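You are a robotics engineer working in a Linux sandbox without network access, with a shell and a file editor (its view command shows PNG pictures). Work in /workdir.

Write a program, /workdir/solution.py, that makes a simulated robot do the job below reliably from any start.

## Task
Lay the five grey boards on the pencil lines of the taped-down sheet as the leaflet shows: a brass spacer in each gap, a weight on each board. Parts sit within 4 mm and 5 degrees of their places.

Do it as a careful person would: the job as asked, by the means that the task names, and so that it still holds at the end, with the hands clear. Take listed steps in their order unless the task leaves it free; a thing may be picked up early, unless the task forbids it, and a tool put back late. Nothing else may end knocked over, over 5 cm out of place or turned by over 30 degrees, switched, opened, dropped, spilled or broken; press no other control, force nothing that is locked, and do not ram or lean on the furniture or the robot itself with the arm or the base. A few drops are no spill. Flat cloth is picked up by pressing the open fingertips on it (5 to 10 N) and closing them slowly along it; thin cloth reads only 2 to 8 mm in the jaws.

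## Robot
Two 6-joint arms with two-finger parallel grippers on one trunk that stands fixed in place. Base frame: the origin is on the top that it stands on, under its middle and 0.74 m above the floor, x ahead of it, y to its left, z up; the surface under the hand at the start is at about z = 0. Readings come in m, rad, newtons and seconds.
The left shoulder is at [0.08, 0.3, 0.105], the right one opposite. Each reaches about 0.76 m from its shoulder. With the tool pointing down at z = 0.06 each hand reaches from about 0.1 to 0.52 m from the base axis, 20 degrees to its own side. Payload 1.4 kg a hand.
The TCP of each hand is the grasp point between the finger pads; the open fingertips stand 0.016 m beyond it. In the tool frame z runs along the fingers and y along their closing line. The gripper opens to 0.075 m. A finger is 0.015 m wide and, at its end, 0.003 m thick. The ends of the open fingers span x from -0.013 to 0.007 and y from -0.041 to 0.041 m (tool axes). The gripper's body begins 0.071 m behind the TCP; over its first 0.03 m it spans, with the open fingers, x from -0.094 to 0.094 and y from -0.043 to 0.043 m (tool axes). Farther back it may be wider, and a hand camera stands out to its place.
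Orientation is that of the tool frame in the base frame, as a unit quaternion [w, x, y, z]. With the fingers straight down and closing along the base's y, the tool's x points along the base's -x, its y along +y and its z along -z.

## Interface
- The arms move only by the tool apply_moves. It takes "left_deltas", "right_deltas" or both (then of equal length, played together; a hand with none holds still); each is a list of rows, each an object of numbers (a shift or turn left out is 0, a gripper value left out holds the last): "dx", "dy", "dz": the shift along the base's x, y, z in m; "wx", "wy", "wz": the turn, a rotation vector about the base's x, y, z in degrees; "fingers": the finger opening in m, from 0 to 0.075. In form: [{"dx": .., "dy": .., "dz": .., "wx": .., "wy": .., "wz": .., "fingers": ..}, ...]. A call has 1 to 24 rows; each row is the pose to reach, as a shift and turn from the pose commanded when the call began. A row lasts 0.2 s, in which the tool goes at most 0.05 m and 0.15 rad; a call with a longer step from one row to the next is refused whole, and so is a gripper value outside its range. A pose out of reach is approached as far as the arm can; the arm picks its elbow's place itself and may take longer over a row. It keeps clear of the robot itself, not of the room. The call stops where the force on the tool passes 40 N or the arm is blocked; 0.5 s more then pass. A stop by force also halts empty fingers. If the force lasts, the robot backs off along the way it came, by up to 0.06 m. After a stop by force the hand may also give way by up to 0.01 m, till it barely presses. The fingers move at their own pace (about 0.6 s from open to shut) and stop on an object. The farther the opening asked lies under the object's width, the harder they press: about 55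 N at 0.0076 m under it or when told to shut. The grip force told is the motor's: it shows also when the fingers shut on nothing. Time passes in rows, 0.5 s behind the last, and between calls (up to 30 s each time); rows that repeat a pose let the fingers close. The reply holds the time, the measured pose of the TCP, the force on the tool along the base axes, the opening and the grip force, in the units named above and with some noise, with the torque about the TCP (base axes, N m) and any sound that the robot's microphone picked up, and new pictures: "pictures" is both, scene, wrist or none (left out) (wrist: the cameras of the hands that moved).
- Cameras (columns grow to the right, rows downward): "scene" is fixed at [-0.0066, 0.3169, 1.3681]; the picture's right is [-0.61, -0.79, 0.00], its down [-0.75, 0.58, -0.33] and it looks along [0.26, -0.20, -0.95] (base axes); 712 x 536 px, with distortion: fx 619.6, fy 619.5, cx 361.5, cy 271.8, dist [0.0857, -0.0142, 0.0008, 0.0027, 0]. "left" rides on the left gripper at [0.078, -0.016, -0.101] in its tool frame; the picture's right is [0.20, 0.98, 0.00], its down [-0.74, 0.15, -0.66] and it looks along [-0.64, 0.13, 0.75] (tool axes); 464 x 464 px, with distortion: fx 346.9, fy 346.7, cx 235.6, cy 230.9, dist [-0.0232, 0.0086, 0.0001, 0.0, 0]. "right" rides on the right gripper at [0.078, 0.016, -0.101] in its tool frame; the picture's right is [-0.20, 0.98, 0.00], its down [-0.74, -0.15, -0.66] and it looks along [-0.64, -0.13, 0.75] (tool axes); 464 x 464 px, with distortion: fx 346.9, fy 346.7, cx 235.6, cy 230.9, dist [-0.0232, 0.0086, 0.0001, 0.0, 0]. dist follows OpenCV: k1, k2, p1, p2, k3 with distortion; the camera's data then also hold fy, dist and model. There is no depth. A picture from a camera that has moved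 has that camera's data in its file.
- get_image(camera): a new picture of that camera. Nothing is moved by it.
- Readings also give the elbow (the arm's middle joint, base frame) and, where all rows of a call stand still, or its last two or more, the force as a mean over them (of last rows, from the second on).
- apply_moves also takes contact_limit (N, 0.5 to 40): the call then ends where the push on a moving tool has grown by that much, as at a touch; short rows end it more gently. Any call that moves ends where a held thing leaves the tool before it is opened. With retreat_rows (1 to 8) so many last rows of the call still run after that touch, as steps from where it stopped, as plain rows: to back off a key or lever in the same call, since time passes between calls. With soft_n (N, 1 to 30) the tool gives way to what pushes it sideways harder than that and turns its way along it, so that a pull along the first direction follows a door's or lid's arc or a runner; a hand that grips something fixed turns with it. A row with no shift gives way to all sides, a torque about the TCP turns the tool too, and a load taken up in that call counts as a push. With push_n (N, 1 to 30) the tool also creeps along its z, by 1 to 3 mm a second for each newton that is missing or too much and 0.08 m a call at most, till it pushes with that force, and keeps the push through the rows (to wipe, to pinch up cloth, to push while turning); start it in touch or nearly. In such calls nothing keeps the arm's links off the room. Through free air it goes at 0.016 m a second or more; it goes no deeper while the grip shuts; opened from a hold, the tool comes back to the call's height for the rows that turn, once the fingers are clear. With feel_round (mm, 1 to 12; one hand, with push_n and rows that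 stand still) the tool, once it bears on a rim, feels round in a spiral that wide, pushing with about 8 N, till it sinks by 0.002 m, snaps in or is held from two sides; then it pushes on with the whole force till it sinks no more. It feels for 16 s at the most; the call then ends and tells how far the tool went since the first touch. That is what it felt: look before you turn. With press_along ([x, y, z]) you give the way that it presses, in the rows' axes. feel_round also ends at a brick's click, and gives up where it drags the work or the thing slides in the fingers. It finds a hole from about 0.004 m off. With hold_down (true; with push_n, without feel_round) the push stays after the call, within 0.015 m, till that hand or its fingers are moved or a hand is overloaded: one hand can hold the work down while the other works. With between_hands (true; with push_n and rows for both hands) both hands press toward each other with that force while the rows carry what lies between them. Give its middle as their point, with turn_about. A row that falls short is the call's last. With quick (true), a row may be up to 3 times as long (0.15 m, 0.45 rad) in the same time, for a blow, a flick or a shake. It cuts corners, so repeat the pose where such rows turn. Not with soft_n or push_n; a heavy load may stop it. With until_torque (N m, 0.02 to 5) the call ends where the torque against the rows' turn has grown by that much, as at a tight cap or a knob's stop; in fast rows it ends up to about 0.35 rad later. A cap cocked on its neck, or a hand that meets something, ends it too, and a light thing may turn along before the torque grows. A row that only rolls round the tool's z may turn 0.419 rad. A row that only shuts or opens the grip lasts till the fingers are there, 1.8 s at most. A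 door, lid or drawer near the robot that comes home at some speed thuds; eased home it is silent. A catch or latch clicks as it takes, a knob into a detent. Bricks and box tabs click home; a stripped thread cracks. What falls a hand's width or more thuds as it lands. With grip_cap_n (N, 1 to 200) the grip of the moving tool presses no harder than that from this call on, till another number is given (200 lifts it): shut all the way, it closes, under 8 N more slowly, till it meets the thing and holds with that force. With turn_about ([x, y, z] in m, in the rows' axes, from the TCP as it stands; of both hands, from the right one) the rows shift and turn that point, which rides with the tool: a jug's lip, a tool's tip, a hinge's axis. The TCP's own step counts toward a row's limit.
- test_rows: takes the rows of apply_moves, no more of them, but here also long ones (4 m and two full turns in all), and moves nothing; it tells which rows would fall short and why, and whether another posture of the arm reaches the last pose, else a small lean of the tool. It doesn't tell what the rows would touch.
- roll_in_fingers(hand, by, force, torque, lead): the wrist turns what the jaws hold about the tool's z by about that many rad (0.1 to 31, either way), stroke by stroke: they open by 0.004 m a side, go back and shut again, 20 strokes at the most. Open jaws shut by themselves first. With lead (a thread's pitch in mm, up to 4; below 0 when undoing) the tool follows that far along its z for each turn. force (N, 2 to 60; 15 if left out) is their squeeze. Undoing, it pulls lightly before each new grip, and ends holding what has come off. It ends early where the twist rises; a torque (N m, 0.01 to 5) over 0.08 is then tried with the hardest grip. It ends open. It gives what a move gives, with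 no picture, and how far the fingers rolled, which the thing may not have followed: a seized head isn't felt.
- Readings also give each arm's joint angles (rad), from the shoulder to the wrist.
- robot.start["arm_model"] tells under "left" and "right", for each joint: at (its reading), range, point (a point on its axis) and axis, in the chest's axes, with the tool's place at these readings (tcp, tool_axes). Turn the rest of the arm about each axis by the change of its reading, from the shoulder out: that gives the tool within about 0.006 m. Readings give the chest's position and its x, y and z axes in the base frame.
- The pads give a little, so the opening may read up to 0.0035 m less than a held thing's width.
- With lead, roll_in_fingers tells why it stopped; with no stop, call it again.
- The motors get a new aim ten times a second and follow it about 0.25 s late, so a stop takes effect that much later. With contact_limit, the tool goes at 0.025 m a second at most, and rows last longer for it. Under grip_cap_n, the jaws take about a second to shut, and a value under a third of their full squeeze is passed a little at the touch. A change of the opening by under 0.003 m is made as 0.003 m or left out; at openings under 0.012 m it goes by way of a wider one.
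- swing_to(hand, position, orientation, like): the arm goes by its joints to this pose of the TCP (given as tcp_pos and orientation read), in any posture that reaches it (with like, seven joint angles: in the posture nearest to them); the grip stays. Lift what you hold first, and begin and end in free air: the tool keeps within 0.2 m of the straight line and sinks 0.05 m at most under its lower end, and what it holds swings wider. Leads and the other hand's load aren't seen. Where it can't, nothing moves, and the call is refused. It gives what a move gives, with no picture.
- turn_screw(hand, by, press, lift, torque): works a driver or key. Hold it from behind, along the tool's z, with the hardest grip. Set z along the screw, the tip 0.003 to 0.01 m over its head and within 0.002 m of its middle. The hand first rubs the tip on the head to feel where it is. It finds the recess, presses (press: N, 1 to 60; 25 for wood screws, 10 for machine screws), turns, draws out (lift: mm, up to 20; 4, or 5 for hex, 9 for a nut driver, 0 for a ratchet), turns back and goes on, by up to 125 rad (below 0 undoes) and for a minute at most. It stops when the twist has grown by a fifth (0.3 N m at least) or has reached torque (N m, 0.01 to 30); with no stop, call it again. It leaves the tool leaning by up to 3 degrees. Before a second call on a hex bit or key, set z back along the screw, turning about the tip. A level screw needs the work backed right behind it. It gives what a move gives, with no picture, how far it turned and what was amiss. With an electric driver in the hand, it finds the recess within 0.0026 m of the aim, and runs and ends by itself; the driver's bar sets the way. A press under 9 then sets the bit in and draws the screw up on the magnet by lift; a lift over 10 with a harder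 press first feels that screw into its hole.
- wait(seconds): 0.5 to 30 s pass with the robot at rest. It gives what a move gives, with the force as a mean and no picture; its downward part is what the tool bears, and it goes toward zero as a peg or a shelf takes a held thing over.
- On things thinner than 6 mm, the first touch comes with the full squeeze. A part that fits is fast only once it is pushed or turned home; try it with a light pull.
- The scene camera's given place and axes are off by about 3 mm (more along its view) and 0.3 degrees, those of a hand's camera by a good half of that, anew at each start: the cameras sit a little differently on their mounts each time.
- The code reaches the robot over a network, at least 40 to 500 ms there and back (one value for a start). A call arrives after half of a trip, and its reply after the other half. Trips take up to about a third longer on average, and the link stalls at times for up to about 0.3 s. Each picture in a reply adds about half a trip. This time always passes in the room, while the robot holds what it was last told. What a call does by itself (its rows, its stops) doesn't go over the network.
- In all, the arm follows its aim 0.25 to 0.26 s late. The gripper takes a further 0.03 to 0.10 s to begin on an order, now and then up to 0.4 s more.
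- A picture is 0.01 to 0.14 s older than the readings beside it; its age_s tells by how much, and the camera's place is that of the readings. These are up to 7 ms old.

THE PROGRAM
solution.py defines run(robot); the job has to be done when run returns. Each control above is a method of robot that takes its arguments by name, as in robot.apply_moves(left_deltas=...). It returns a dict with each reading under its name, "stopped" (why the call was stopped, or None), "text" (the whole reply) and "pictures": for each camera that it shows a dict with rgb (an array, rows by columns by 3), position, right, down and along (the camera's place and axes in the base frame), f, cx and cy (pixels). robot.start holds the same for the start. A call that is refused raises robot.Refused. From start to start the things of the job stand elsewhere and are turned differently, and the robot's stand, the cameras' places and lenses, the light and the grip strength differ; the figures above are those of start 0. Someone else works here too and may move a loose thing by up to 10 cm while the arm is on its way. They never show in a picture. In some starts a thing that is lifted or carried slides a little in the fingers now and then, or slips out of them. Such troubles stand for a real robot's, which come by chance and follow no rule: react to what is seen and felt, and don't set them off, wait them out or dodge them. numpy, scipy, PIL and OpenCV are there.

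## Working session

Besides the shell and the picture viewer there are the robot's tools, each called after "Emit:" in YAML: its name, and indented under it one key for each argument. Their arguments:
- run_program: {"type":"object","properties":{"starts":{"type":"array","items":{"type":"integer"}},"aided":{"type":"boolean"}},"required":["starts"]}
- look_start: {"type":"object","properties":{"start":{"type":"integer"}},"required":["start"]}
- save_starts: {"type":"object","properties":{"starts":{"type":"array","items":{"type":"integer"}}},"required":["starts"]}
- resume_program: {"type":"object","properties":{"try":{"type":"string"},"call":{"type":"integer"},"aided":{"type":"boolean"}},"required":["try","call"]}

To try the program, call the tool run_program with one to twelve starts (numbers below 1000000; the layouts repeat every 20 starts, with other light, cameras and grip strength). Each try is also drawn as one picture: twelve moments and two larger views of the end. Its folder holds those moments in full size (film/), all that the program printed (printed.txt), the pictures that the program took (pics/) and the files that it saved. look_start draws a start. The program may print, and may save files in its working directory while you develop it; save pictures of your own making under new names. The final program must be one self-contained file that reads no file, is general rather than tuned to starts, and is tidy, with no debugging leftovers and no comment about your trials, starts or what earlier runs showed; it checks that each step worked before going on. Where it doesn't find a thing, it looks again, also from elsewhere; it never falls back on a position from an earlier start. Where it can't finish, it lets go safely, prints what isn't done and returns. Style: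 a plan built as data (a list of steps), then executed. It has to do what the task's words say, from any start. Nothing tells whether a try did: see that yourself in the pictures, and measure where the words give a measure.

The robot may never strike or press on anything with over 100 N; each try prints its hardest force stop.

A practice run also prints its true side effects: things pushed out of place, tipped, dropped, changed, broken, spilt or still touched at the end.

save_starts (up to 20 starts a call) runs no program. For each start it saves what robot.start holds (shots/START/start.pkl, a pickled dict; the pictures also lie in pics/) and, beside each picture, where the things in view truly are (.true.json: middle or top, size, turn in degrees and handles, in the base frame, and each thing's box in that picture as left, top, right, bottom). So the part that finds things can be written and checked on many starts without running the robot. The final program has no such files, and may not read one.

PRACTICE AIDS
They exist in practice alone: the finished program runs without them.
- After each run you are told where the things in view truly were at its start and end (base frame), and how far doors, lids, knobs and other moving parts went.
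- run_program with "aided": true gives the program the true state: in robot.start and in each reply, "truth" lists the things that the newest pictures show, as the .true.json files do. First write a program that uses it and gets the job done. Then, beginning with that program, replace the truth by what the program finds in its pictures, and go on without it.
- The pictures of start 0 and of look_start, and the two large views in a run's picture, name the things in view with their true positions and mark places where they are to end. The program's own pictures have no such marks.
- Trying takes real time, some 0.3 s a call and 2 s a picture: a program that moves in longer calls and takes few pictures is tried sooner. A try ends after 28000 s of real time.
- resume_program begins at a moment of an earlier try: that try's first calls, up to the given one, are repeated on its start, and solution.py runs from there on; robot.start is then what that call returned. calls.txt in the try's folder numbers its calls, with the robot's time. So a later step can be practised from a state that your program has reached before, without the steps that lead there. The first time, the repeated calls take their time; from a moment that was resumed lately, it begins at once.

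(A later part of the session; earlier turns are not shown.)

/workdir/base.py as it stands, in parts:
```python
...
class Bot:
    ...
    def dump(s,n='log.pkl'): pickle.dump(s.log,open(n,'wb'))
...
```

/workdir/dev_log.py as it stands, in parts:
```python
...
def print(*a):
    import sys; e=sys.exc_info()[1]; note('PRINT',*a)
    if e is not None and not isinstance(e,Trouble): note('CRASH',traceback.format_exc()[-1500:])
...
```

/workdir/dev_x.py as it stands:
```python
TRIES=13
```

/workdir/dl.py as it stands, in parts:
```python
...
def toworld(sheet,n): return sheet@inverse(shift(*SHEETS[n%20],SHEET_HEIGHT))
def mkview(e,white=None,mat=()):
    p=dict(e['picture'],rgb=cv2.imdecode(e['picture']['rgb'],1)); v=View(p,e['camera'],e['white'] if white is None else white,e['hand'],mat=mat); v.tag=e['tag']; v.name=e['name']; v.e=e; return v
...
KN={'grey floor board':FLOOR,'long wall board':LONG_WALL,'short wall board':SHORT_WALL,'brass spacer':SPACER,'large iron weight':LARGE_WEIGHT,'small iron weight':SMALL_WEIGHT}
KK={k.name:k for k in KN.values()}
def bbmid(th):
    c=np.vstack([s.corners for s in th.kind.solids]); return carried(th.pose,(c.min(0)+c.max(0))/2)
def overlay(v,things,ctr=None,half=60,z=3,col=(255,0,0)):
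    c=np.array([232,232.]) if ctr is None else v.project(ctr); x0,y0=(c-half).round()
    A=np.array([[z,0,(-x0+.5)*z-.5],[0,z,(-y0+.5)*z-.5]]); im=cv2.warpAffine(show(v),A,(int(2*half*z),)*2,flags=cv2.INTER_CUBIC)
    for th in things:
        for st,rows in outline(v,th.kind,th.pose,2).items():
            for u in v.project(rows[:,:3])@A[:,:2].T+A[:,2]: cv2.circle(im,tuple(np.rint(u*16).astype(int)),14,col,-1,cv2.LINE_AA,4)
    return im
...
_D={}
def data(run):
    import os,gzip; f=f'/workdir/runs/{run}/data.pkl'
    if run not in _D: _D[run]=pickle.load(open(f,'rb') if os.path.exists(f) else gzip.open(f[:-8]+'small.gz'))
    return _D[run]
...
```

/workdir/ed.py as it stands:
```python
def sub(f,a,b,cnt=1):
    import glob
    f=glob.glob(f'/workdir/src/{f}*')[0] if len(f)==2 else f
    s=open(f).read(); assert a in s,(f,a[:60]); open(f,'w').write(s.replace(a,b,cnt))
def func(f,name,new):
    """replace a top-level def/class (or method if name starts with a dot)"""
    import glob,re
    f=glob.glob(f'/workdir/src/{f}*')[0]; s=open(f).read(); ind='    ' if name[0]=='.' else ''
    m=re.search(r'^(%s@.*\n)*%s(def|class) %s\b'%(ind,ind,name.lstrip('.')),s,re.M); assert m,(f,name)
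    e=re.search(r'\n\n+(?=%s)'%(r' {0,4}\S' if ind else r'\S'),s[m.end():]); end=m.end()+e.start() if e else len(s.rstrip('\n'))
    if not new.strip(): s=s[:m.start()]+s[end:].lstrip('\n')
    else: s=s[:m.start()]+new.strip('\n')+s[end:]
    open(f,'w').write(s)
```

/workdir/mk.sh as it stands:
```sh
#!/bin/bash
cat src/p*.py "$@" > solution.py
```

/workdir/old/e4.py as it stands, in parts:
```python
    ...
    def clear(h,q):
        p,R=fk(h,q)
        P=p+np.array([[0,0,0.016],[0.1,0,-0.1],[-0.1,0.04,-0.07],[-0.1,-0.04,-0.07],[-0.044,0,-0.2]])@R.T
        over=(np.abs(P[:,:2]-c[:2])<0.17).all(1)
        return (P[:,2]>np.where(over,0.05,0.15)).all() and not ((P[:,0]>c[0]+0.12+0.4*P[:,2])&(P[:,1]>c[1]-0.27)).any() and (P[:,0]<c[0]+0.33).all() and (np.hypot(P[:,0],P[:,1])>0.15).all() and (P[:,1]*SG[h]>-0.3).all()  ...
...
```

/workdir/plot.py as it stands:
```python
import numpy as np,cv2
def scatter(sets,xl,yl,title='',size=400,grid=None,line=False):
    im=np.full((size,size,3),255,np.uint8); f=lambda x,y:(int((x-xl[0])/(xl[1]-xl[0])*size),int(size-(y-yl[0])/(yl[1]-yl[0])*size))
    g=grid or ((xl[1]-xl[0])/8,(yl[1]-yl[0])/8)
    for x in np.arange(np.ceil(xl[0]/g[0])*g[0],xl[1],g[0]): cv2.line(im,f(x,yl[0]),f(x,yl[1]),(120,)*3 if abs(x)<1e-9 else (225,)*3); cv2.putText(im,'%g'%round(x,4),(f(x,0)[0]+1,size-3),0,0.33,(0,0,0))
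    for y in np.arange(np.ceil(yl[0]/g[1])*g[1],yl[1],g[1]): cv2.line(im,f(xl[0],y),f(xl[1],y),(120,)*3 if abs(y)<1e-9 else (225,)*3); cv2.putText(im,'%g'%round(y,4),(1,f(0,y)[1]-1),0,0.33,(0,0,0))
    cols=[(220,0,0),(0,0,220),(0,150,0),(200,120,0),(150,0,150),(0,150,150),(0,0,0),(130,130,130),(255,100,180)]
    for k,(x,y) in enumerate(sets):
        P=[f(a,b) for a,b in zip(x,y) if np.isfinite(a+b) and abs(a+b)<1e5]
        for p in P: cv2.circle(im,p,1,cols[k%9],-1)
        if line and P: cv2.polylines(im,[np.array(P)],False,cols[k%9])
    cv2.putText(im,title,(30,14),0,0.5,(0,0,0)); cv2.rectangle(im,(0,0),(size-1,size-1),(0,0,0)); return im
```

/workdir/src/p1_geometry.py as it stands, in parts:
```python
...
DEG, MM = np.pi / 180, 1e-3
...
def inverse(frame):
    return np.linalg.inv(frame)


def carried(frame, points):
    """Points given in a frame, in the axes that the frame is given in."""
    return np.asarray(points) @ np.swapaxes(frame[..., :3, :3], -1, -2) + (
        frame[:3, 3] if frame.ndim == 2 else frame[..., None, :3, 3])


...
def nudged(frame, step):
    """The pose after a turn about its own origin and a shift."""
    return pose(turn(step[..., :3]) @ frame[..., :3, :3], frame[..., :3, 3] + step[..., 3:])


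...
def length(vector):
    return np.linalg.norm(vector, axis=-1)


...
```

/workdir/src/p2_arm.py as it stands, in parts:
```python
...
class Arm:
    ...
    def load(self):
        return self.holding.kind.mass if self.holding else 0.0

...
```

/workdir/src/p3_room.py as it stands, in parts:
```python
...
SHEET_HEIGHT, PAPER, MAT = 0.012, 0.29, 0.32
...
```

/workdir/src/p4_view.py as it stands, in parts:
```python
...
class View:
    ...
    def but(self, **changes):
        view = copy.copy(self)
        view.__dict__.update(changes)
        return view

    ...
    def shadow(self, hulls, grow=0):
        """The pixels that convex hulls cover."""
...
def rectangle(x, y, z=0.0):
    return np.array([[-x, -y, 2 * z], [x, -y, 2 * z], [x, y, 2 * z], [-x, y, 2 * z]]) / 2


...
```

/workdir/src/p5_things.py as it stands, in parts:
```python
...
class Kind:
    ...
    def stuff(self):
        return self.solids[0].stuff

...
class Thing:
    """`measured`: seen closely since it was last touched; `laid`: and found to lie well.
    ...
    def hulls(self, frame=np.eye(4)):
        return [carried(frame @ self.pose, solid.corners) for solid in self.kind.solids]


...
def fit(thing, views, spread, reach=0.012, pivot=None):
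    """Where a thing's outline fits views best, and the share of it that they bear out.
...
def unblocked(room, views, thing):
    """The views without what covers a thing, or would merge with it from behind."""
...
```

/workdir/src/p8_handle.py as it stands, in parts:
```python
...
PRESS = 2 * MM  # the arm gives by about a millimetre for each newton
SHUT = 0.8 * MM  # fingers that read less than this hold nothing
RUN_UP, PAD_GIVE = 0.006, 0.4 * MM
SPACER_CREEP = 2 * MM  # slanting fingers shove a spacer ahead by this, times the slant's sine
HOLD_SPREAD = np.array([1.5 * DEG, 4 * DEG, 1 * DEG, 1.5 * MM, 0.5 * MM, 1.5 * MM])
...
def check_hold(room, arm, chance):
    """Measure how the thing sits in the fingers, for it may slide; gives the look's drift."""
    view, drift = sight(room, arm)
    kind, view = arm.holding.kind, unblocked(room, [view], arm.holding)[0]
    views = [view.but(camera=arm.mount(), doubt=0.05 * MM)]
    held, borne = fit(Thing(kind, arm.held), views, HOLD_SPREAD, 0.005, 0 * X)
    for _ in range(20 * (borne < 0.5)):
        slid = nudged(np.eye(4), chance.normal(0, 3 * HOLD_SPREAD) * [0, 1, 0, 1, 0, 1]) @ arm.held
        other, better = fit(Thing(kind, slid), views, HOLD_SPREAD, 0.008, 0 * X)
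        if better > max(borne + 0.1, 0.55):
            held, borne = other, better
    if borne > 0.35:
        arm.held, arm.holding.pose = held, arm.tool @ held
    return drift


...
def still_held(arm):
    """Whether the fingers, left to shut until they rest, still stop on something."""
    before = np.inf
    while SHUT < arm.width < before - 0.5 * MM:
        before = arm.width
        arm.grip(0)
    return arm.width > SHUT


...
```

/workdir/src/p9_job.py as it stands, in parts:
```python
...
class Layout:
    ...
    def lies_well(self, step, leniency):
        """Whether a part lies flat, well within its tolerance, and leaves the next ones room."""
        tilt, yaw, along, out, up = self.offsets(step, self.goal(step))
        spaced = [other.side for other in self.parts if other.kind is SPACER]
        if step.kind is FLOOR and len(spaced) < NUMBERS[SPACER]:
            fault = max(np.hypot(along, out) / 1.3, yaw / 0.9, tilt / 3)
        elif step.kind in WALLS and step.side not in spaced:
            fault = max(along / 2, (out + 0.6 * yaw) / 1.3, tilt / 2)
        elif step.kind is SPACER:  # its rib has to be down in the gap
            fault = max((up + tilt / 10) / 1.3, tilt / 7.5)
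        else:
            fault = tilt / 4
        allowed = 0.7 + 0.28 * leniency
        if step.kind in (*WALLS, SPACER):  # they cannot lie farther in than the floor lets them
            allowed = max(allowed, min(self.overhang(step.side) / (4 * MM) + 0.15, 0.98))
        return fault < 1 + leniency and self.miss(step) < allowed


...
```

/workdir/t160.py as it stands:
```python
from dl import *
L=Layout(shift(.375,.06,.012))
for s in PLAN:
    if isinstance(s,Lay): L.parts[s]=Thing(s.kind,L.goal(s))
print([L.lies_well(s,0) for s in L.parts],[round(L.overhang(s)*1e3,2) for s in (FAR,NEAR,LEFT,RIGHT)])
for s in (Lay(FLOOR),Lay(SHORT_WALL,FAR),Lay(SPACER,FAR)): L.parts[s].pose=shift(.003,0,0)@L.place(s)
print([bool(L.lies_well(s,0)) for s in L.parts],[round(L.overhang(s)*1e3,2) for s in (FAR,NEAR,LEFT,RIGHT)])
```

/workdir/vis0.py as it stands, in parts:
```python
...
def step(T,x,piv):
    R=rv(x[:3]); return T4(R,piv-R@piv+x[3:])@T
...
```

```bash
cd /workdir && export OMP_NUM_THREADS=1 && sed -n 1,175p src/p4_view.py
```

```text
# ---------------------------------------------------------------- pictures

BLOWN = 248  # a pixel's value above this may have been cut off
TABLE_TONE = np.array([0.508, 0.53, 0.546])  # the table's colour against the paper's


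def sample(image, pixels):
    """Values of an image at fractional pixel positions (column, row)."""
    where = [pixels[..., 1], pixels[..., 0]]
    if image.ndim == 3:
        return np.stack([sample(image[..., i], pixels) for i in range(image.shape[2])], -1)
    return ndimage.map_coordinates(image, where, order=1, mode="nearest", output=np.float32)


def balanced(rgb, white):
    """Colours against the paper's; a channel that is blown out is made up from the others."""
    blown, rgb = rgb > BLOWN, rgb.astype(np.float32) / np.float32(white)
    rgb = np.where(blown, rgb.max(2, keepdims=True), rgb)
    red, green, blue = np.moveaxis(rgb, 2, 0)
    rgb[..., 0] = np.maximum(red, blown[..., 0] * np.minimum(2 * green - blue, 1.09 * green))
    return rgb


def materials(rgb, on_mat):
    """Which pixels show which material, judged by their colour against the paper's.

    Off the mat, card has to be told from the leaflet, which is nearly as warm.
    """
    red, green, blue = np.moveaxis(np.log(cv2.GaussianBlur(rgb, (0, 0), 1.1) + 0.02), 2, 0)
    warm, tint = red - blue, green - (red + blue) / 2
    brass = tint > np.maximum(0.125, 0.035 + 0.15 * warm)
    iron = (tint > 0.038) & (warm < np.interp(green, [-1.5, -1], [0.45, 0.15])) & (green < -0.8)
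    card = (warm > np.where(on_mat, 0.07, 0.092)) & (warm < 0.27) & (np.abs(tint - 0.015) < 0.03)
    return {"brass": brass & ~iron, "iron": iron, "card": card, "wood": (warm > 0.35) & ~brass,
            "table": (warm < -0.025) & (tint < 0.035) & (green > -1.15)}


def disc(radius):
    return cv2.getStructuringElement(cv2.MORPH_ELLIPSE, (2 * radius + 1,) * 2)


def seams(shade):
    """The pixels along thin dark lines, as where one board lies on another."""
    dips = cv2.morphologyEx(cv2.GaussianBlur(shade, (0, 0), 0.8), cv2.MORPH_BLACKHAT, disc(3))
    labels = ndimage.label(dips > 0.022, np.ones((3, 3)))[0]
    return ndimage.binary_dilation((labels > 0) & (np.bincount(labels.ravel())[labels] > 12))


class View:
    """A picture with the true pose of its camera, which may be off by about `doubt`.

    `free` marks the pixels that are not blocked, at first by the hulls of the hand.
    """

    def __init__(self, picture, camera, white=None, hand=(), doubt=2 * MM, mat=()):
        self.picture, self.camera, self.doubt = picture, camera, doubt
        rgb = balanced(picture["rgb"], BLOWN if white is None else white)
        self.smooth = cv2.GaussianBlur(rgb, (0, 0), 0.6)
        self.shade = np.log(cv2.GaussianBlur(rgb.mean(2), (0, 0), 0.7) + 0.02)
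        self.stuff = materials(rgb, self.shadow(mat))
        self.stuff["card"] &= ~seams(self.shade)
        self.glare = picture["rgb"][..., :2].min(2) > BLOWN
        self.free = np.pad(~self.shadow(hand, 4)[2:-2, 2:-2], 2)

    def but(self, **changes):
        view = copy.copy(self)
        view.__dict__.update(changes)
        return view

    def past(self, things):
        """The view without what these things cover."""
        hulls = [hull for thing in things for hull in thing.hulls()]
        return self.but(free=self.free & ~self.shadow(hulls, 3))

    @property
    def place(self):
        return self.camera[:3, 3]

    def pixels_for(self, size, point):
        return size * self.picture["f"] / length(point - self.place)

    def local(self, points):
        return (points - self.place) @ self.camera[:3, :3]

    def project(self, points):
        local, lens = self.local(points), self.picture
        x, y = np.moveaxis(np.clip(local[..., :2] / np.maximum(local[..., 2:], 1e-4), -2, 2), -1, 0)
        k1, k2, p1, p2, k3 = lens["dist"]
        r2 = np.minimum(x * x + y * y, 1.5)
        scale = 1 + r2 * (k1 + r2 * (k2 + r2 * k3))
        return np.stack([
            (x * scale + 2 * p1 * x * y + p2 * (r2 + 2 * x * x)) * lens["f"] + lens["cx"],
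            (y * scale + 2 * p2 * x * y + p1 * (r2 + 2 * y * y)) * lens["fy"] + lens["cy"]], -1)

    def slopes(self, points, normals, pivot):
        """How far points move along picture directions as their thing turns and shifts."""
        local = self.local(points)
        inward = -(normals * local[:, :2]).sum(1) / local[:, 2]
        pull = np.c_[normals, inward] * self.picture["f"] / local[:, 2:] @ self.camera[:3, :3].T
        return np.hstack([np.cross(points - pivot, pull), pull])

    def shadow(self, hulls, grow=0):
        """The pixels that convex hulls cover."""
        mask = np.zeros(self.shade.shape, np.uint8)
        for hull in hulls:
            if self.local(hull)[:, 2].max() > 0:
                outline = cv2.convexHull(self.project(hull).astype(np.float32))
                cv2.fillConvexPoly(mask, np.rint(outline * 16).astype(np.int32), 1, shift=4)
        return (cv2.dilate if grow > 0 else cv2.erode)(mask, disc(abs(grow))) > 0

    @staticmethod
    def on(mask, pixels):
        """A mask's values at pixel positions; outside the picture, those of its rim."""
        column, row = np.moveaxis(np.rint(pixels).astype(int), -1, 0)
        return mask[np.clip(row, 0, mask.shape[0] - 1), np.clip(column, 0, mask.shape[1] - 1)]

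    def shows(self, points, mask=True):
        """Whether points lie on free pixels, or on those free pixels that a mask marks."""
        return self.on(self.free & mask, self.project(points))


def hand_view(arm, mat=()):
    picture = arm.robot.get_image(camera=arm.name)["pictures"][arm.name]
    arm.note(camera_pose(picture) @ inverse(arm.nominal_mount))
    tool, reach = arm.tool, arm.side * (arm.width / 2 + np.array([-0.034, 0.03]))
    hulls = [*finger_hulls(arm.width), grid([-0.02, 0.008], reach, [-0.074, -0.063]),
             grid([-0.094, 0.004], [-0.048, 0.048], [-0.1, -0.071])]
    hulls = [carried(tool, hull) for hull in hulls]
    return View(picture, tool @ arm.mount(), arm.white, hulls, mat=mat)


def arm_hulls(arm):
    """Rough hulls round the links and the hand of an arm."""
    places = np.vstack([0 * X, forward(arm.side, arm.joints)[1][1:5]]) + arm.foot[:3, 3]
    ball = 0.042 * unit(grid(*[(-1, 0, 1)] * 3))
    hand = carried(arm.tool, HAND_BALLS[:, :3] * [1, arm.side, 1])[:, None] + 0.5 * ball
    return [*(np.vstack([a + ball, b + ball]) for a, b in zip(places, places[1:])),
            np.vstack(hand), *(carried(arm.tool, hull) for hull in finger_hulls(arm.width))]


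def scene_view(arms, white=None):
    picture = arms[0].robot.get_image(camera="scene")["pictures"]["scene"]
    hulls = [hull for arm in arms for hull in arm_hulls(arm)]
    return View(picture, camera_pose(picture), white, hulls, 5 * MM)


def paper_white(views, sheet):
    """The paper's colour in one camera's views; where it is blown out, the table's tells it."""
    spots = grid(np.arange(-0.35, 0.16, 0.01), np.arange(-0.35, 0.35, 0.01), [0])
    points, out = carried(sheet, spots), np.abs(spots).max(1)
    colours = np.array([sample(view.picture["rgb"], view.project(points)) for view in views])
    shown = np.array([view.shows(points) for view in views])
    paper = np.vstack([colours[shown & (out < 0.125)], [200] * 3])
    white = np.median(paper[paper.sum(1) >= np.percentile(paper.sum(1), 60)], axis=0)
    red, green, blue = np.moveaxis(colours / white, -1, 0)
    table = shown & (out > MAT / 2 + 0.01) & (green > 0.4) & (green < 0.8) & (red < 1.08 * blue)
    if white.max() < BLOWN or not table.any():
        return white
    return np.median(colours[table], axis=0) / TABLE_TONE


def refine(start, measure, spread, reaches):
    """Fit a pose to picture measurements, which are sought less and less far from it.

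    `spread` tells how far the pose may well be turned and shifted, and goes on for any further
    unknowns. `measure(pose, reach, *further)` gives slopes, misses and weights.
    """
    change, hold = np.zeros(len(spread)), 1 / np.asarray(spread) ** 2
    for reach in reaches:
        slopes, misses, weights = measure(nudged(start, change[:6]), reach, *change[6:])
        change += np.linalg.solve(slopes.T * weights @ slopes + np.diag(hold),
                                  slopes.T * weights @ misses - hold * change)
    return nudged(start, change[:6]), change[6:]
```

```bash
cd /workdir && export OMP_NUM_THREADS=1 && cat > t164.py <<'E'
# collect in-hand views (hard cases + a sample) with pictures
from dl import *
import dl,os
R=pickle.load(open('hold.pkl','rb')); C=[]; rng=np.random.default_rng(0)
sel=[r for r in R if r[3]<.55 or max(r[5:])>3.5 or rng.random()<.08]
for run in sorted({r[0] for r in sel}):
    if not os.path.exists(f'runs/{run}/data.pkl'): continue
    d=data(run); W=toworld(d['sheet'],int(run.split('start')[1]))
    for r in sel:
        if r[0]!=run: continue
        i=r[1]; fs=[t for t in d['fits'] if t[0]=='put' and t[2][0]==i]; e=d['views'][i]
        C.append(dict(run=run,i=i,e=e,sheet=d['sheet'],W=W,fits=fs,r=r,second=any(t[0]=='put' and t[2][0]==i-1 for t in d['fits'])))
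    dl._D.clear()
pickle.dump(C,open('holdcases.pkl','wb')); print(len(sel),len(C))
E
python t164.py; ls -la holdcases.pkl
cat > hc.py <<'E'
from dl import *
C=pickle.load(open('/workdir/holdcases.pkl','rb'))
class Rm: pass
def prep(c):
    e=c['e']; sheet=c['sheet']; v=mkview(e,mat=[carried(sheet,rectangle(MAT,MAT))]); room=Rm()
    room.things=[Thing(KK[n],p,laid=l) for n,p,l,h in e['things']]; held=[t for t,x in zip(room.things,e['things']) if x[3]][0]
    paper=v.shadow([carried(sheet,rectangle(PAPER,PAPER))],3); paper&=~v.shadow([t.hulls()[0] for t in room.things if t.flat],-3); v.stuff['brass']|=v.glare&~paper
    D=e.get('drift',np.eye(4)); v=v.but(camera=inverse(D)@v.camera); mount=inverse(e['tool'])@e['camera']
    whole=v.but(camera=mount,doubt=.05*MM); own=unblocked(room,[v],held)[0].but(camera=mount,doubt=.05*MM)
    T=inverse(D)@e['tool']; k=held.kind; prior=c['fits'][0][3]
    t=min([t for t in e['truth'] if KN.get(t['name']) is k],key=lambda t:length(carried(c['W'],t['centre'])-bbmid(Thing(k,T@prior))))
    return whole,own,k,prior,carried(inverse(T),carried(c['W'],t['centre'])),T,t
E
cat > t165.py <<'E'
from hc import *
ims=[]
for a in sys.argv[1:]:
    s,i=a.split(':'); c=next(c for c in C if c['run'].endswith(s) and c['i']==int(i)); whole,own,k,prior,tr,T,t=prep(c)
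    h=c['fits'][0][4]; print(a,'err tool',((tr-bbmid(Thing(k,h)))*1e3).round(1),'world',(T[:3,:3]@(tr-bbmid(Thing(k,h)))*1e3).round(1),'true tilt',t['tilt'],'fit tilt %.0f'%(np.arccos((T@h)[2,2])/DEG),'z %.3f'%t['centre'][2])
    im=overlay(whole,[Thing(k,h)],Thing(k,h).middle,115,2); cv2.putText(im,a,(5,18),0,.6,(0,0,255),2); ims.append(im)
ims+=[ims[0]*0]*(-len(ims)%4)
cv2.imwrite('v/a.png',np.vstack([np.hstack(ims[i:i+4]) for i in range(0,len(ims),4)])[...,::-1])
E
python t165.py 241:108 241:138 223:107 201:116 221:100 248:139 210:119 250:132
```

```text
257 252
-rw-r--r-- 1 agent agent 76653268 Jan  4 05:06 holdcases.pkl
241:108 err tool [-3.3  5.8  4.6] world [-5.8  5.5 -1.1] true tilt 1 fit tilt 1 z 0.061
241:138 err tool [ 4.9  0.5 -7.6] world [-0.6 -8.7  2.2] true tilt 1 fit tilt 4 z 0.061
223:107 err tool [ 2.2 -0.2 -7.4] world [-4.4 -0.2  6.3] true tilt 1 fit tilt 2 z 0.064
201:116 err tool [-2.9  5.7  3.3] world [-5.7  4.4 -0.5] true tilt 1 fit tilt 2 z 0.054
221:100 err tool [-2.8  7.   5.1] world [-7.   5.6 -1.8] true tilt 1 fit tilt 2 z 0.054
248:139 err tool [-1.9  0.2  4.9] world [ 0.2 -1.9 -4.9] true tilt 3 fit tilt 1 z 0.053
210:119 err tool [-1.3 -2.2  1.9] world [ 1.3 -2.6 -1.3] true tilt 102 fit tilt 104 z 0.056
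250:132 err tool [-0.7 -1.4  1.1] world [ 0.7 -1.7 -0.7] true tilt 102 fit tilt 104 z 0.056
```

View /workdir/v/a.png

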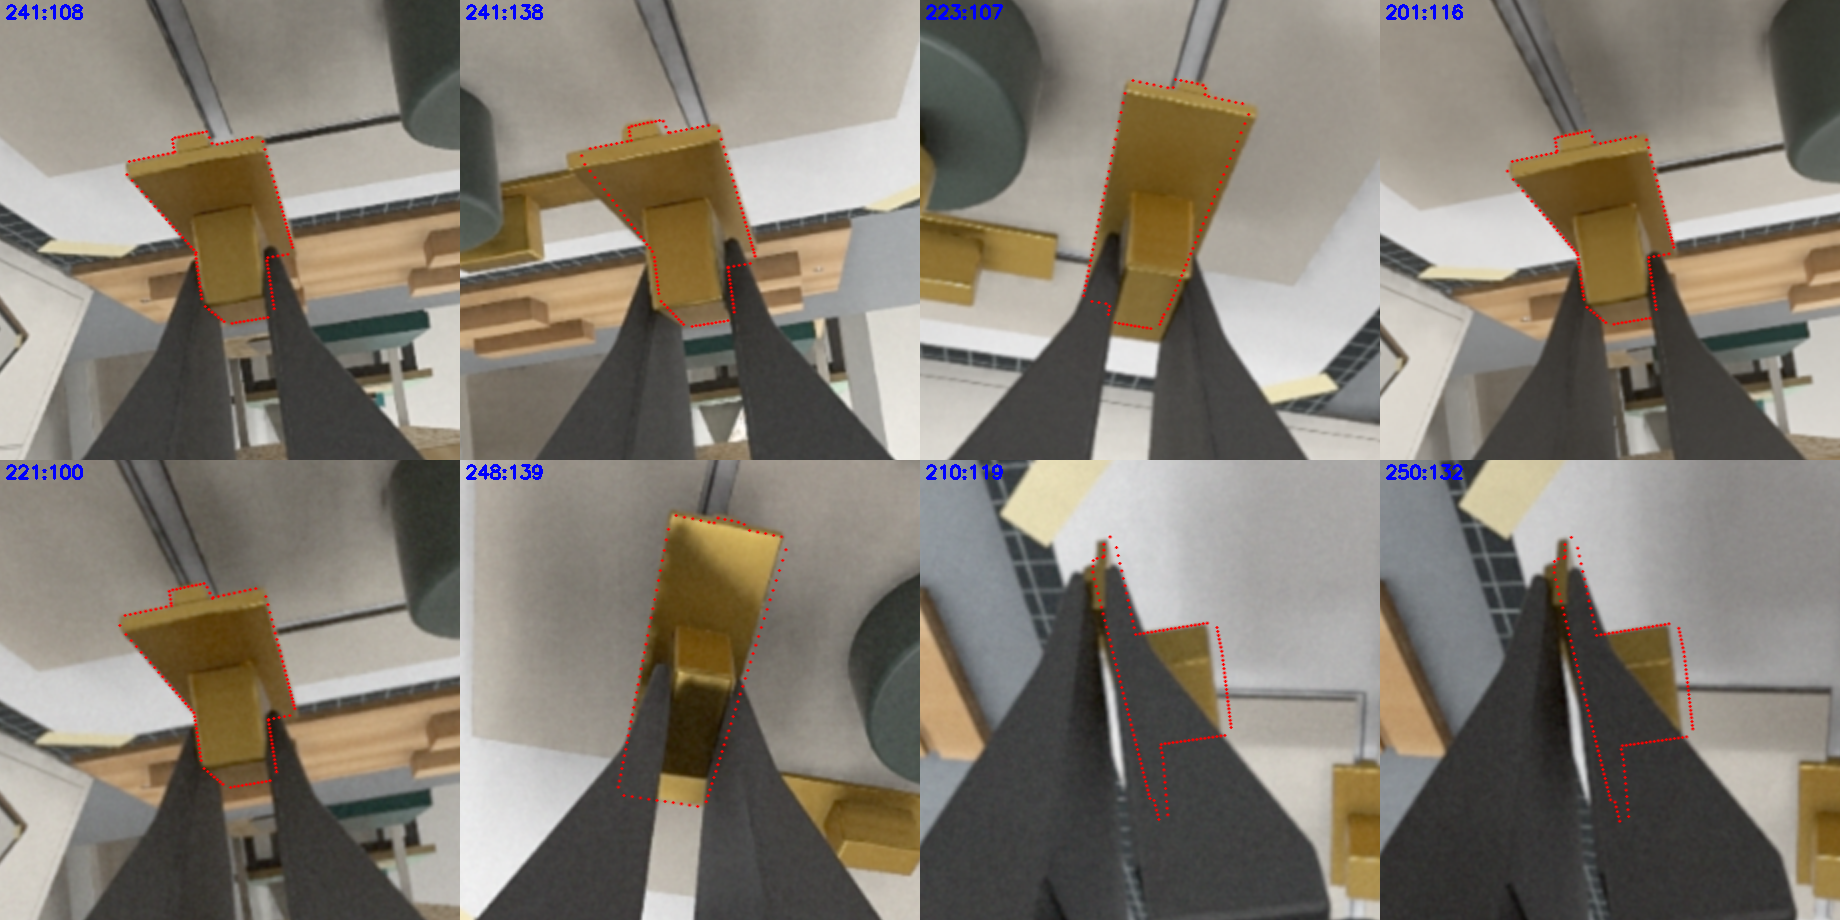

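```bash
cd /workdir && export OMP_NUM_THREADS=1 && cat > t166.py <<'E'
from hc import *
import multiprocessing as mp
def parts(whole,own,th):
    st=np.any([whole.stuff[s.stuff] for s in th.kind.solids if s.stuff],axis=0); hs=th.hulls()
    inner=whole.shadow(hs,-1)&whole.free; ring=whole.shadow(hs,14)&~whole.shadow(hs,2)&own.free; n=inner.sum()+200
    return (inner&~st).sum()/n,(ring&st).sum()/n
def one(c):
    whole,own,k,prior,tr,T,t=prep(c); rng=np.random.default_rng(1); out=[]; t0=time.time()
    for j in range(25):
        s=prior if j==0 else nudged(np.eye(4),rng.normal(0,3*HOLD_SPREAD)*[0,1,0,1,0,1])@prior
        h,b=fit(Thing(k,s),[own],HOLD_SPREAD,.008 if j else .005,0*X); th=Thing(k,h)
        out.append((b,*parts(whole,own,th),length(bbmid(th)-tr)*1e3,length(th.middle-Thing(k,prior).middle)*1e3))
    return c['run'][-3:]+':%d'%c['i'],k.name,c['second'],c['r'][5],np.array(out),time.time()-t0
with mp.Pool(2) as p: R=p.map(one,C)
pickle.dump(R,open('hold2.pkl','wb')); print(np.mean([r[-1] for r in R]))
E
time python t166.py; cat > t167.py <<'E'
import pickle,numpy as np,itertools
R=pickle.load(open('hold2.pkl','rb'))
def old(r):
    a=r[4]; j=0
    if a[0,0]<.5:
        for i in range(1,21):
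            if a[i,0]>max(a[j,0]+.1,.55): j=i
    return a[j,3] if a[j,0]>.35 else r[3]
def new(r,l1,l2,gate,marg,low):
    a=r[4]; s=a[:,0]-l1*a[:,1]-l2*a[:,2]; j=0
    if s[0]<gate:
        t=s[:21].copy(); t[0]+=marg; j=t.argmax()
    return a[j,3] if s[j]>low else r[3]
def rep(f):
    o=''
    for kn in('spacer','weight','wall'):
        e=np.array([f(r) for r in R if r[1].endswith(kn)]); e=np.minimum(e,12); o+=' %s n%d mean %.2f >3:%d >5:%d'%(kn,len(e),e.mean(),(e>3).sum(),(e>5).sum())
    return o
print('prior',rep(lambda r:r[3])); print('old',rep(old)); print('oracle',rep(lambda r:r[4][:,3].min()))
for p in [(0,0,.7,.1,.35),(1,1,.7,.1,.3),(2,2,.7,.1,.2),(1,0,.7,.1,.3),(2,0,.7,.1,.2),(1,1,.7,.05,.3),(1,1,.7,.15,.3),(1,1,.6,.1,.3),(2,2,.6,.15,.1),(1,1,.7,.1,.4),(4,4,.6,.15,-1),(1,2,.7,.1,.3)]: print(p,rep(lambda r:new(r,*p)))
E
python t167.py
```

```text
0.3931933953648522
prior  spacer n97 mean 3.42 >3:44 >5:20 weight n69 mean 2.51 >3:23 >5:8 wall n86 mean 2.05 >3:22 >5:7
old  spacer n97 mean 2.98 >3:33 >5:19 weight n69 mean 2.19 >3:14 >5:6 wall n86 mean 1.56 >3:11 >5:6
oracle  spacer n97 mean 1.42 >3:8 >5:7 weight n69 mean 0.96 >3:1 >5:1 wall n86 mean 1.03 >3:4 >5:3
(0, 0, 0.7, 0.1, 0.35)  spacer n97 mean 2.61 >3:26 >5:12 weight n69 mean 2.33 >3:19 >5:7 wall n86 mean 1.75 >3:11 >5:6
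(1, 1, 0.7, 0.1, 0.3)  spacer n97 mean 2.68 >3:28 >5:13 weight n69 mean 2.21 >3:17 >5:6 wall n86 mean 1.62 >3:11 >5:6
(2, 2, 0.7, 0.1, 0.2)  spacer n97 mean 2.90 >3:32 >5:16 weight n69 mean 2.36 >3:19 >5:8 wall n86 mean 1.61 >3:11 >5:6
(1, 0, 0.7, 0.1, 0.3)  spacer n97 mean 2.68 >3:28 >5:13 weight n69 mean 2.21 >3:17 >5:6 wall n86 mean 1.74 >3:11 >5:7
(2, 0, 0.7, 0.1, 0.2)  spacer n97 mean 2.92 >3:33 >5:16 weight n69 mean 2.36 >3:19 >5:8 wall n86 mean 1.65 >3:10 >5:6
(1, 1, 0.7, 0.05, 0.3)  spacer n97 mean 2.73 >3:30 >5:13 weight n69 mean 2.44 >3:19 >5:9 wall n86 mean 1.77 >3:11 >5:7
(1, 1, 0.7, 0.15, 0.3)  spacer n97 mean 2.75 >3:29 >5:14 weight n69 mean 1.91 >3:11 >5:3 wall n86 mean 1.61 >3:11 >5:5
(1, 1, 0.6, 0.1, 0.3)  spacer n97 mean 2.67 >3:28 >5:12 weight n69 mean 2.24 >3:17 >5:6 wall n86 mean 1.62 >3:11 >5:6
(2, 2, 0.6, 0.15, 0.1)  spacer n97 mean 2.80 >3:30 >5:16 weight n69 mean 2.02 >3:12 >5:4 wall n86 mean 1.61 >3:11 >5:5
(1, 1, 0.7, 0.1, 0.4)  spacer n97 mean 2.73 >3:29 >5:14 weight n69 mean 2.18 >3:16 >5:6 wall n86 mean 1.58 >3:11 >5:6
(4, 4, 0.6, 0.15, -1)  spacer n97 mean 2.89 >3:33 >5:16 weight n69 mean 2.28 >3:17 >5:7 wall n86 mean 1.68 >3:12 >5:6
(1, 2, 0.7, 0.1, 0.3)  spacer n97 mean 2.67 >3:28 >5:13 weight n69 mean 2.21 >3:17 >5:6 wall n86 mean 1.50 >3:10 >5:5
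real	0m57.476s
user	1m49.338s
sys	0m0.152s
```

```bash
cd /workdir && export OMP_NUM_THREADS=1 && cat > t168.py <<'E'
import pickle,numpy as np
np.set_printoptions(precision=2,suppress=True,linewidth=170)
R=pickle.load(open('hold2.pkl','rb'))
for r in R:
    a=r[4]; s=a[:21,0]-a[:21,1]-a[:21,2]; j=s.argmax(); jb=a[:21,0].argmax()
    if s[0]<.7 and (s[j]>s[0]+.1 and abs(a[j,3]-a[0,3])>1.5 or a[0,3]>5 and not r[2]): print(r[0],r[1][-6:],int(r[2]),a[0,:4],a[j],'best %.1f'%a[:,3].min())
E
python t168.py
```

```text
204:158 weight 0 [0.41 0.04 0.   2.43] [0.56 0.04 0.   7.69 7.08] best 0.1
219:136 spacer 0 [0.25 0.11 0.17 5.31] [0.85 0.03 0.   0.6  5.47] best 0.3
233:112 spacer 0 [ 0.    0.68  0.28 14.07] [0.04 0.42 0.26 7.79 6.21] best 7.8
233:113 spacer 1 [ 0.    0.57  0.01 13.52] [0.04 0.46 0.02 7.37 6.24] best 7.4
233:124 spacer 0 [0.32 0.31 0.   6.52] [0.51 0.21 0.   5.25 3.88] best 2.1
200:176 spacer 0 [0.21 0.21 0.18 4.88] [0.78 0.11 0.   0.77 4.76] best 0.6
210:70 g wall 0 [0.41 0.09 0.07 4.66] [0.73 0.04 0.07 1.01 5.44] best 0.4
210:71 g wall 1 [0.63 0.04 0.03 2.91] [0.72 0.03 0.01 0.77 4.02] best 0.8
210:119 spacer 0 [0.18 0.36 0.   3.17] [0.32 0.36 0.   7.49 5.05] best 2.3
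210:120 spacer 1 [0.17 0.31 0.   3.7 ] [0.29 0.31 0.   8.6  5.23] best 1.9
229:149 spacer 0 [0.47 0.11 0.   1.48] [0.52 0.03 0.01 2.99 0.94] best 1.0
229:150 spacer 1 [0.57 0.08 0.02 6.25] [0.74 0.11 0.03 4.21 2.6 ] best 1.4
229:187 weight 1 [0.38 0.32 0.   0.88] [0.5  0.3  0.   7.85 9.21] best 0.5
241:97 t wall 0 [0.51 0.03 0.08 3.39] [0.61 0.02 0.07 0.51 3.38] best 0.4
241:108 spacer 0 [0.72 0.11 0.   8.1 ] [0.73 0.06 0.   8.16 2.88] best 6.1
241:114 spacer 0 [0.33 0.24 0.01 9.4 ] [0.7  0.04 0.   8.02 1.62] best 6.9
241:138 spacer 0 [0.56 0.1  0.   9.02] [0.62 0.1  0.   6.53 2.58] best 1.0
241:139 spacer 1 [0.59 0.06 0.01 9.74] [ 0.74  0.07  0.    1.56 10.19] best 1.6
241:144 spacer 0 [0.42 0.28 0.   5.5 ] [0.54 0.23 0.   2.81 4.43] best 2.8
241:145 spacer 1 [0.4  0.29 0.   4.21] [0.52 0.23 0.   1.76 4.63] best 1.3
258:137 spacer 0 [0.26 0.27 0.   2.98] [0.56 0.13 0.01 5.72 6.84] best 2.3
258:138 spacer 1 [0.26 0.27 0.   2.23] [0.59 0.11 0.01 8.17 7.57] best 2.2
258:178 weight 0 [0.35 0.07 0.   0.39] [0.54 0.05 0.   1.98 2.75] best 0.4
223:107 spacer 0 [0.6  0.02 0.   7.71] [0.84 0.04 0.   0.82 9.08] best 0.8
223:108 spacer 1 [0.61 0.01 0.01 6.99] [0.79 0.02 0.   1.11 6.13] best 1.1
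239:66 weight 0 [0.7  0.04 0.   2.43] [0.87 0.02 0.   0.65 6.07] best 0.6
239:84 t wall 0 [ 0.    0.36  0.05 36.88] [ 0.36  0.31  0.   32.64  6.52] best 32.3
201:116 spacer 0 [0.74 0.11 0.   7.2 ] [0.75 0.08 0.   7.67 1.82] best 5.9
201:156 weight 1 [0.54 0.05 0.   1.42] [0.69 0.03 0.   3.12 4.62] best 0.7
209:171 weight 0 [0.49 0.14 0.   1.42] [0.61 0.13 0.   3.9  3.22] best 1.3
209:172 weight 1 [0.44 0.17 0.   1.72] [0.57 0.18 0.   3.77 3.  ] best 1.5
213:20 g wall 0 [ 0.01  0.17  0.2  35.82] [ 0.07  0.15  0.13 32.24  5.91] best 31.7
213:21 g wall 1 [0.26 0.09 0.16 8.89] [ 0.51  0.1   0.17 11.74  4.63] best 6.9
213:30 g wall 0 [0.35 0.   0.1  5.31] [0.35 0.   0.1  5.31 0.46] best 1.9
213:8 g wall 0 [0.23 0.01 0.1  4.85] [0.46 0.   0.05 2.92 6.56] best 1.1
213:9 g wall 1 [0.29 0.   0.11 5.39] [ 0.41  0.01  0.07 13.33  7.99] best 1.2
218:173 weight 1 [0.64 0.05 0.   1.2 ] [0.77 0.03 0.   6.61 5.92] best 0.3
222:69 g wall 0 [0.51 0.13 0.08 0.88] [0.6  0.08 0.1  5.56 5.46] best 0.6
240:119 spacer 0 [0.48 0.21 0.   1.37] [0.56 0.12 0.   3.22 4.23] best 1.4
221:100 spacer 0 [0.75 0.1  0.   9.1 ] [0.75 0.1  0.   9.1  1.41] best 7.2
221:124 spacer 0 [ 0.22  0.32  0.07 11.24] [ 0.72  0.06  0.    1.43 11.43] best 1.4
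244:128 weight 0 [0.38 0.15 0.04 4.86] [0.78 0.06 0.02 1.59 4.4 ] best 1.1
244:147 weight 1 [0.63 0.06 0.   1.01] [0.74 0.04 0.   5.8  6.88] best 0.5
248:139 spacer 0 [0.63 0.04 0.   5.29] [0.78 0.   0.   0.3  5.92] best 0.3
248:140 spacer 1 [0.61 0.04 0.   5.3 ] [0.75 0.   0.   0.32 5.61] best 0.3
252:177 weight 1 [ 0.55  0.02  0.01 11.97] [ 0.74  0.03  0.    2.71 11.75] best 1.9
```

```bash
cd /workdir && export OMP_NUM_THREADS=1 && cat >> t167.py <<'E'
print()
def simple(r,gate,marg,least,n=20):
    a=r[4]; j=0
    if a[0,0]<gate:
        i=1+a[1:n+1,0].argmax()
        if a[i,0]>max(a[0,0]+marg,least(a[0,0])): j=i
    return a[j,3] if a[j,0]>.35 else r[3]
for p in [(.66,.14,.7),(.66,.14,.65),(.7,.14,.65),(.66,.12,.65),(.66,.16,.65)]: print(p,rep(lambda r:simple(r,*p[:2],lambda b:p[2])))
print('soft',rep(lambda r:simple(r,.68,.14,lambda b:.55+.3*b)))
E
python t167.py | tail -6
```

```text
(0.66, 0.14, 0.7)  spacer n97 mean 2.55 >3:26 >5:11 weight n69 mean 1.91 >3:11 >5:4 wall n86 mean 1.56 >3:11 >5:6
(0.66, 0.14, 0.65)  spacer n97 mean 2.55 >3:26 >5:11 weight n69 mean 1.94 >3:12 >5:4 wall n86 mean 1.56 >3:11 >5:6
(0.7, 0.14, 0.65)  spacer n97 mean 2.55 >3:26 >5:11 weight n69 mean 1.91 >3:12 >5:4 wall n86 mean 1.56 >3:11 >5:6
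(0.66, 0.12, 0.65)  spacer n97 mean 2.55 >3:26 >5:11 weight n69 mean 2.00 >3:13 >5:4 wall n86 mean 1.56 >3:11 >5:6
(0.66, 0.16, 0.65)  spacer n97 mean 2.73 >3:29 >5:14 weight n69 mean 1.91 >3:11 >5:4 wall n86 mean 1.56 >3:11 >5:6
soft  spacer n97 mean 2.55 >3:26 >5:11 weight n69 mean 1.91 >3:11 >5:4 wall n86 mean 1.56 >3:11 >5:6
```

```bash
cd /workdir && export OMP_NUM_THREADS=1 && python - <<'E'
from ed import *
sub('p8','''    for _ in range(20 * (borne < 0.5)):
        slid = nudged(np.eye(4), chance.normal(0, 3 * HOLD_SPREAD) * [0, 1, 0, 1, 0, 1]) @ arm.held
        other, better = fit(Thing(kind, slid), views, HOLD_SPREAD, 0.008, 0 * X)
        if better > max(borne + 0.1, 0.55):
            held, borne = other, better
''','''    to_beat = max(borne + 0.14, GOOD_FIT)
    for _ in range(20 * (borne < GOOD_FIT)):
        slid = nudged(np.eye(4), chance.normal(0, 3 * HOLD_SPREAD) * [0, 1, 0, 1, 0, 1]) @ arm.held
        other, better = fit(Thing(kind, slid), views, HOLD_SPREAD, 0.008, 0 * X)
        if better > max(borne, to_beat):
            held, borne = other, better
''')
sub('p8','''SHUT = 0.8 * MM  # fingers that read less than this hold nothing
''','''SHUT = 1.3 * MM  # fingers that read less than this hold nothing
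GOOD_FIT = 0.66
''')
sub('p8','''    return arm.width > SHUT
''','''    return arm.width > (SHUT if arm.holding.kind.stuff == "card" else 2 * SHUT)
''')
sub('p9','''        allowed = 0.7 + 0.28 * leniency
''','''        allowed = 0.98 - (0.4 if step.kind.stuff == "iron" else 0.28) * (1 - leniency)
''')
E
./mk.sh dev_log.py dev_x.py && python -c "import solution" && awk 'length>100' src/*.py; python t160.py | cut -c1-100; python ev.py 046_start245 440 520 110 | cut -c1-600; python ev.py 046_start252 195 370 60 | cut -c1-400
```

```text
[np.True_, np.True_, np.True_, np.True_, np.True_, np.True_, np.True_, np.True_, np.True_, np.True_,
[False, True, True, True, True, True, True, True, True, True, True, True, True, True] [np.float64(3.
 put l134(.88,1mm,1°) => 0.58 [-0.2 0.8 -0.3] [-1.2 -0.4 -0.5]
446 spN: Lc60t47w12 l136(.81,4mm,0°) w11.4 p138(.48,1mm,3°) !the spacer cannot be set down as it is held stock14 l143(.84,5mm,2°) => 1.68 [0.5 5.8 -0.2] [0.1 -0.1 -2.0]
482 lowaR: l145(.84,0mm,0°) pushL[010]t7 l147(.80,1mm,1°) => 0.30 [-1.1 -0.5 -0.1] [0.8 0.2 -0.0]
500 REVIEW stock14 flagged 7 11 12 l153(.84,2mm,1°) => 1.07 [-0.2 3.7 -0.2] [-0.1 -0.1 0.1]
512 shwaF: l155(.87,1mm,0°)
 l67(.81,0mm,1°) => 0.10 [-0.4 0.0 0.2] [-0.1 0.3 -0.4]
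198 lowaR: Lc114t20w50 l69(.93,2mm,0°) w49.6 <210 STOP stopped in row 19 (left hand): the held thing left the > !the left arm stopped short (stopped in row 19 (left hand): the held th stock14
223 lowaR: Rc25t0w50 l75(.89,1mm,0°) w49.6 p77(.85,1mm,0°) p78(.83,0mm,0°) put l79(.90,1mm,2°) => 0.31 [0.9 0.2 0.1] [1.8 -0.4 0.3]
245 lowaL: Lc89t10w50 l81(.92,1mm,0°) w49.6 p83(.73,2mm,0°) p84(.84,0mm,0°) put l85(.74,2mm,0°) => 0.26 [-0.9 -1.4 -0.1] [-0.1 -0.1 -0.1]
271 lowaL: Lc28t10w50 l87(.82,1mm,1°) w49.3 p89(.80,1mm,1°) p90(.81,1mm,0°) put l91(.81,1mm,0°) => 0.51 [1.0 -0.2 -0.0] [-0.0 0.2 -0.4]
294 shwaF: Lc124t10w50 l93(.89,1mm,0°) w49.6 p95(.86,0mm,0°) p96(.73,0mm,0°) put l97(.80,0mm,1°) => 0.47 [-0.0 -0.1 0.2] [0.0 0.4 0.6]
316 shwaN: Lc111t1w50 l99(.94,2mm,1°) w49.6 <326 STOP stopped in row 11 (left hand): the held thing left the > !the left arm stopped short (stopped in row 11 (left hand): the held th stock14 !PRINT fallen short wall [344.9 194.2 15.5] t3
344 shwaN: Lc59t13w50 l106(.74,0mm,1°) w49.6 p108(.69,1mm,1°) p109(.86,1mm,0°) put l110(.82,2mm,2°) => 0.46 [-1.6 0.3 0.1] [2.1 0.3 -0.2]
367 REVIEW
```

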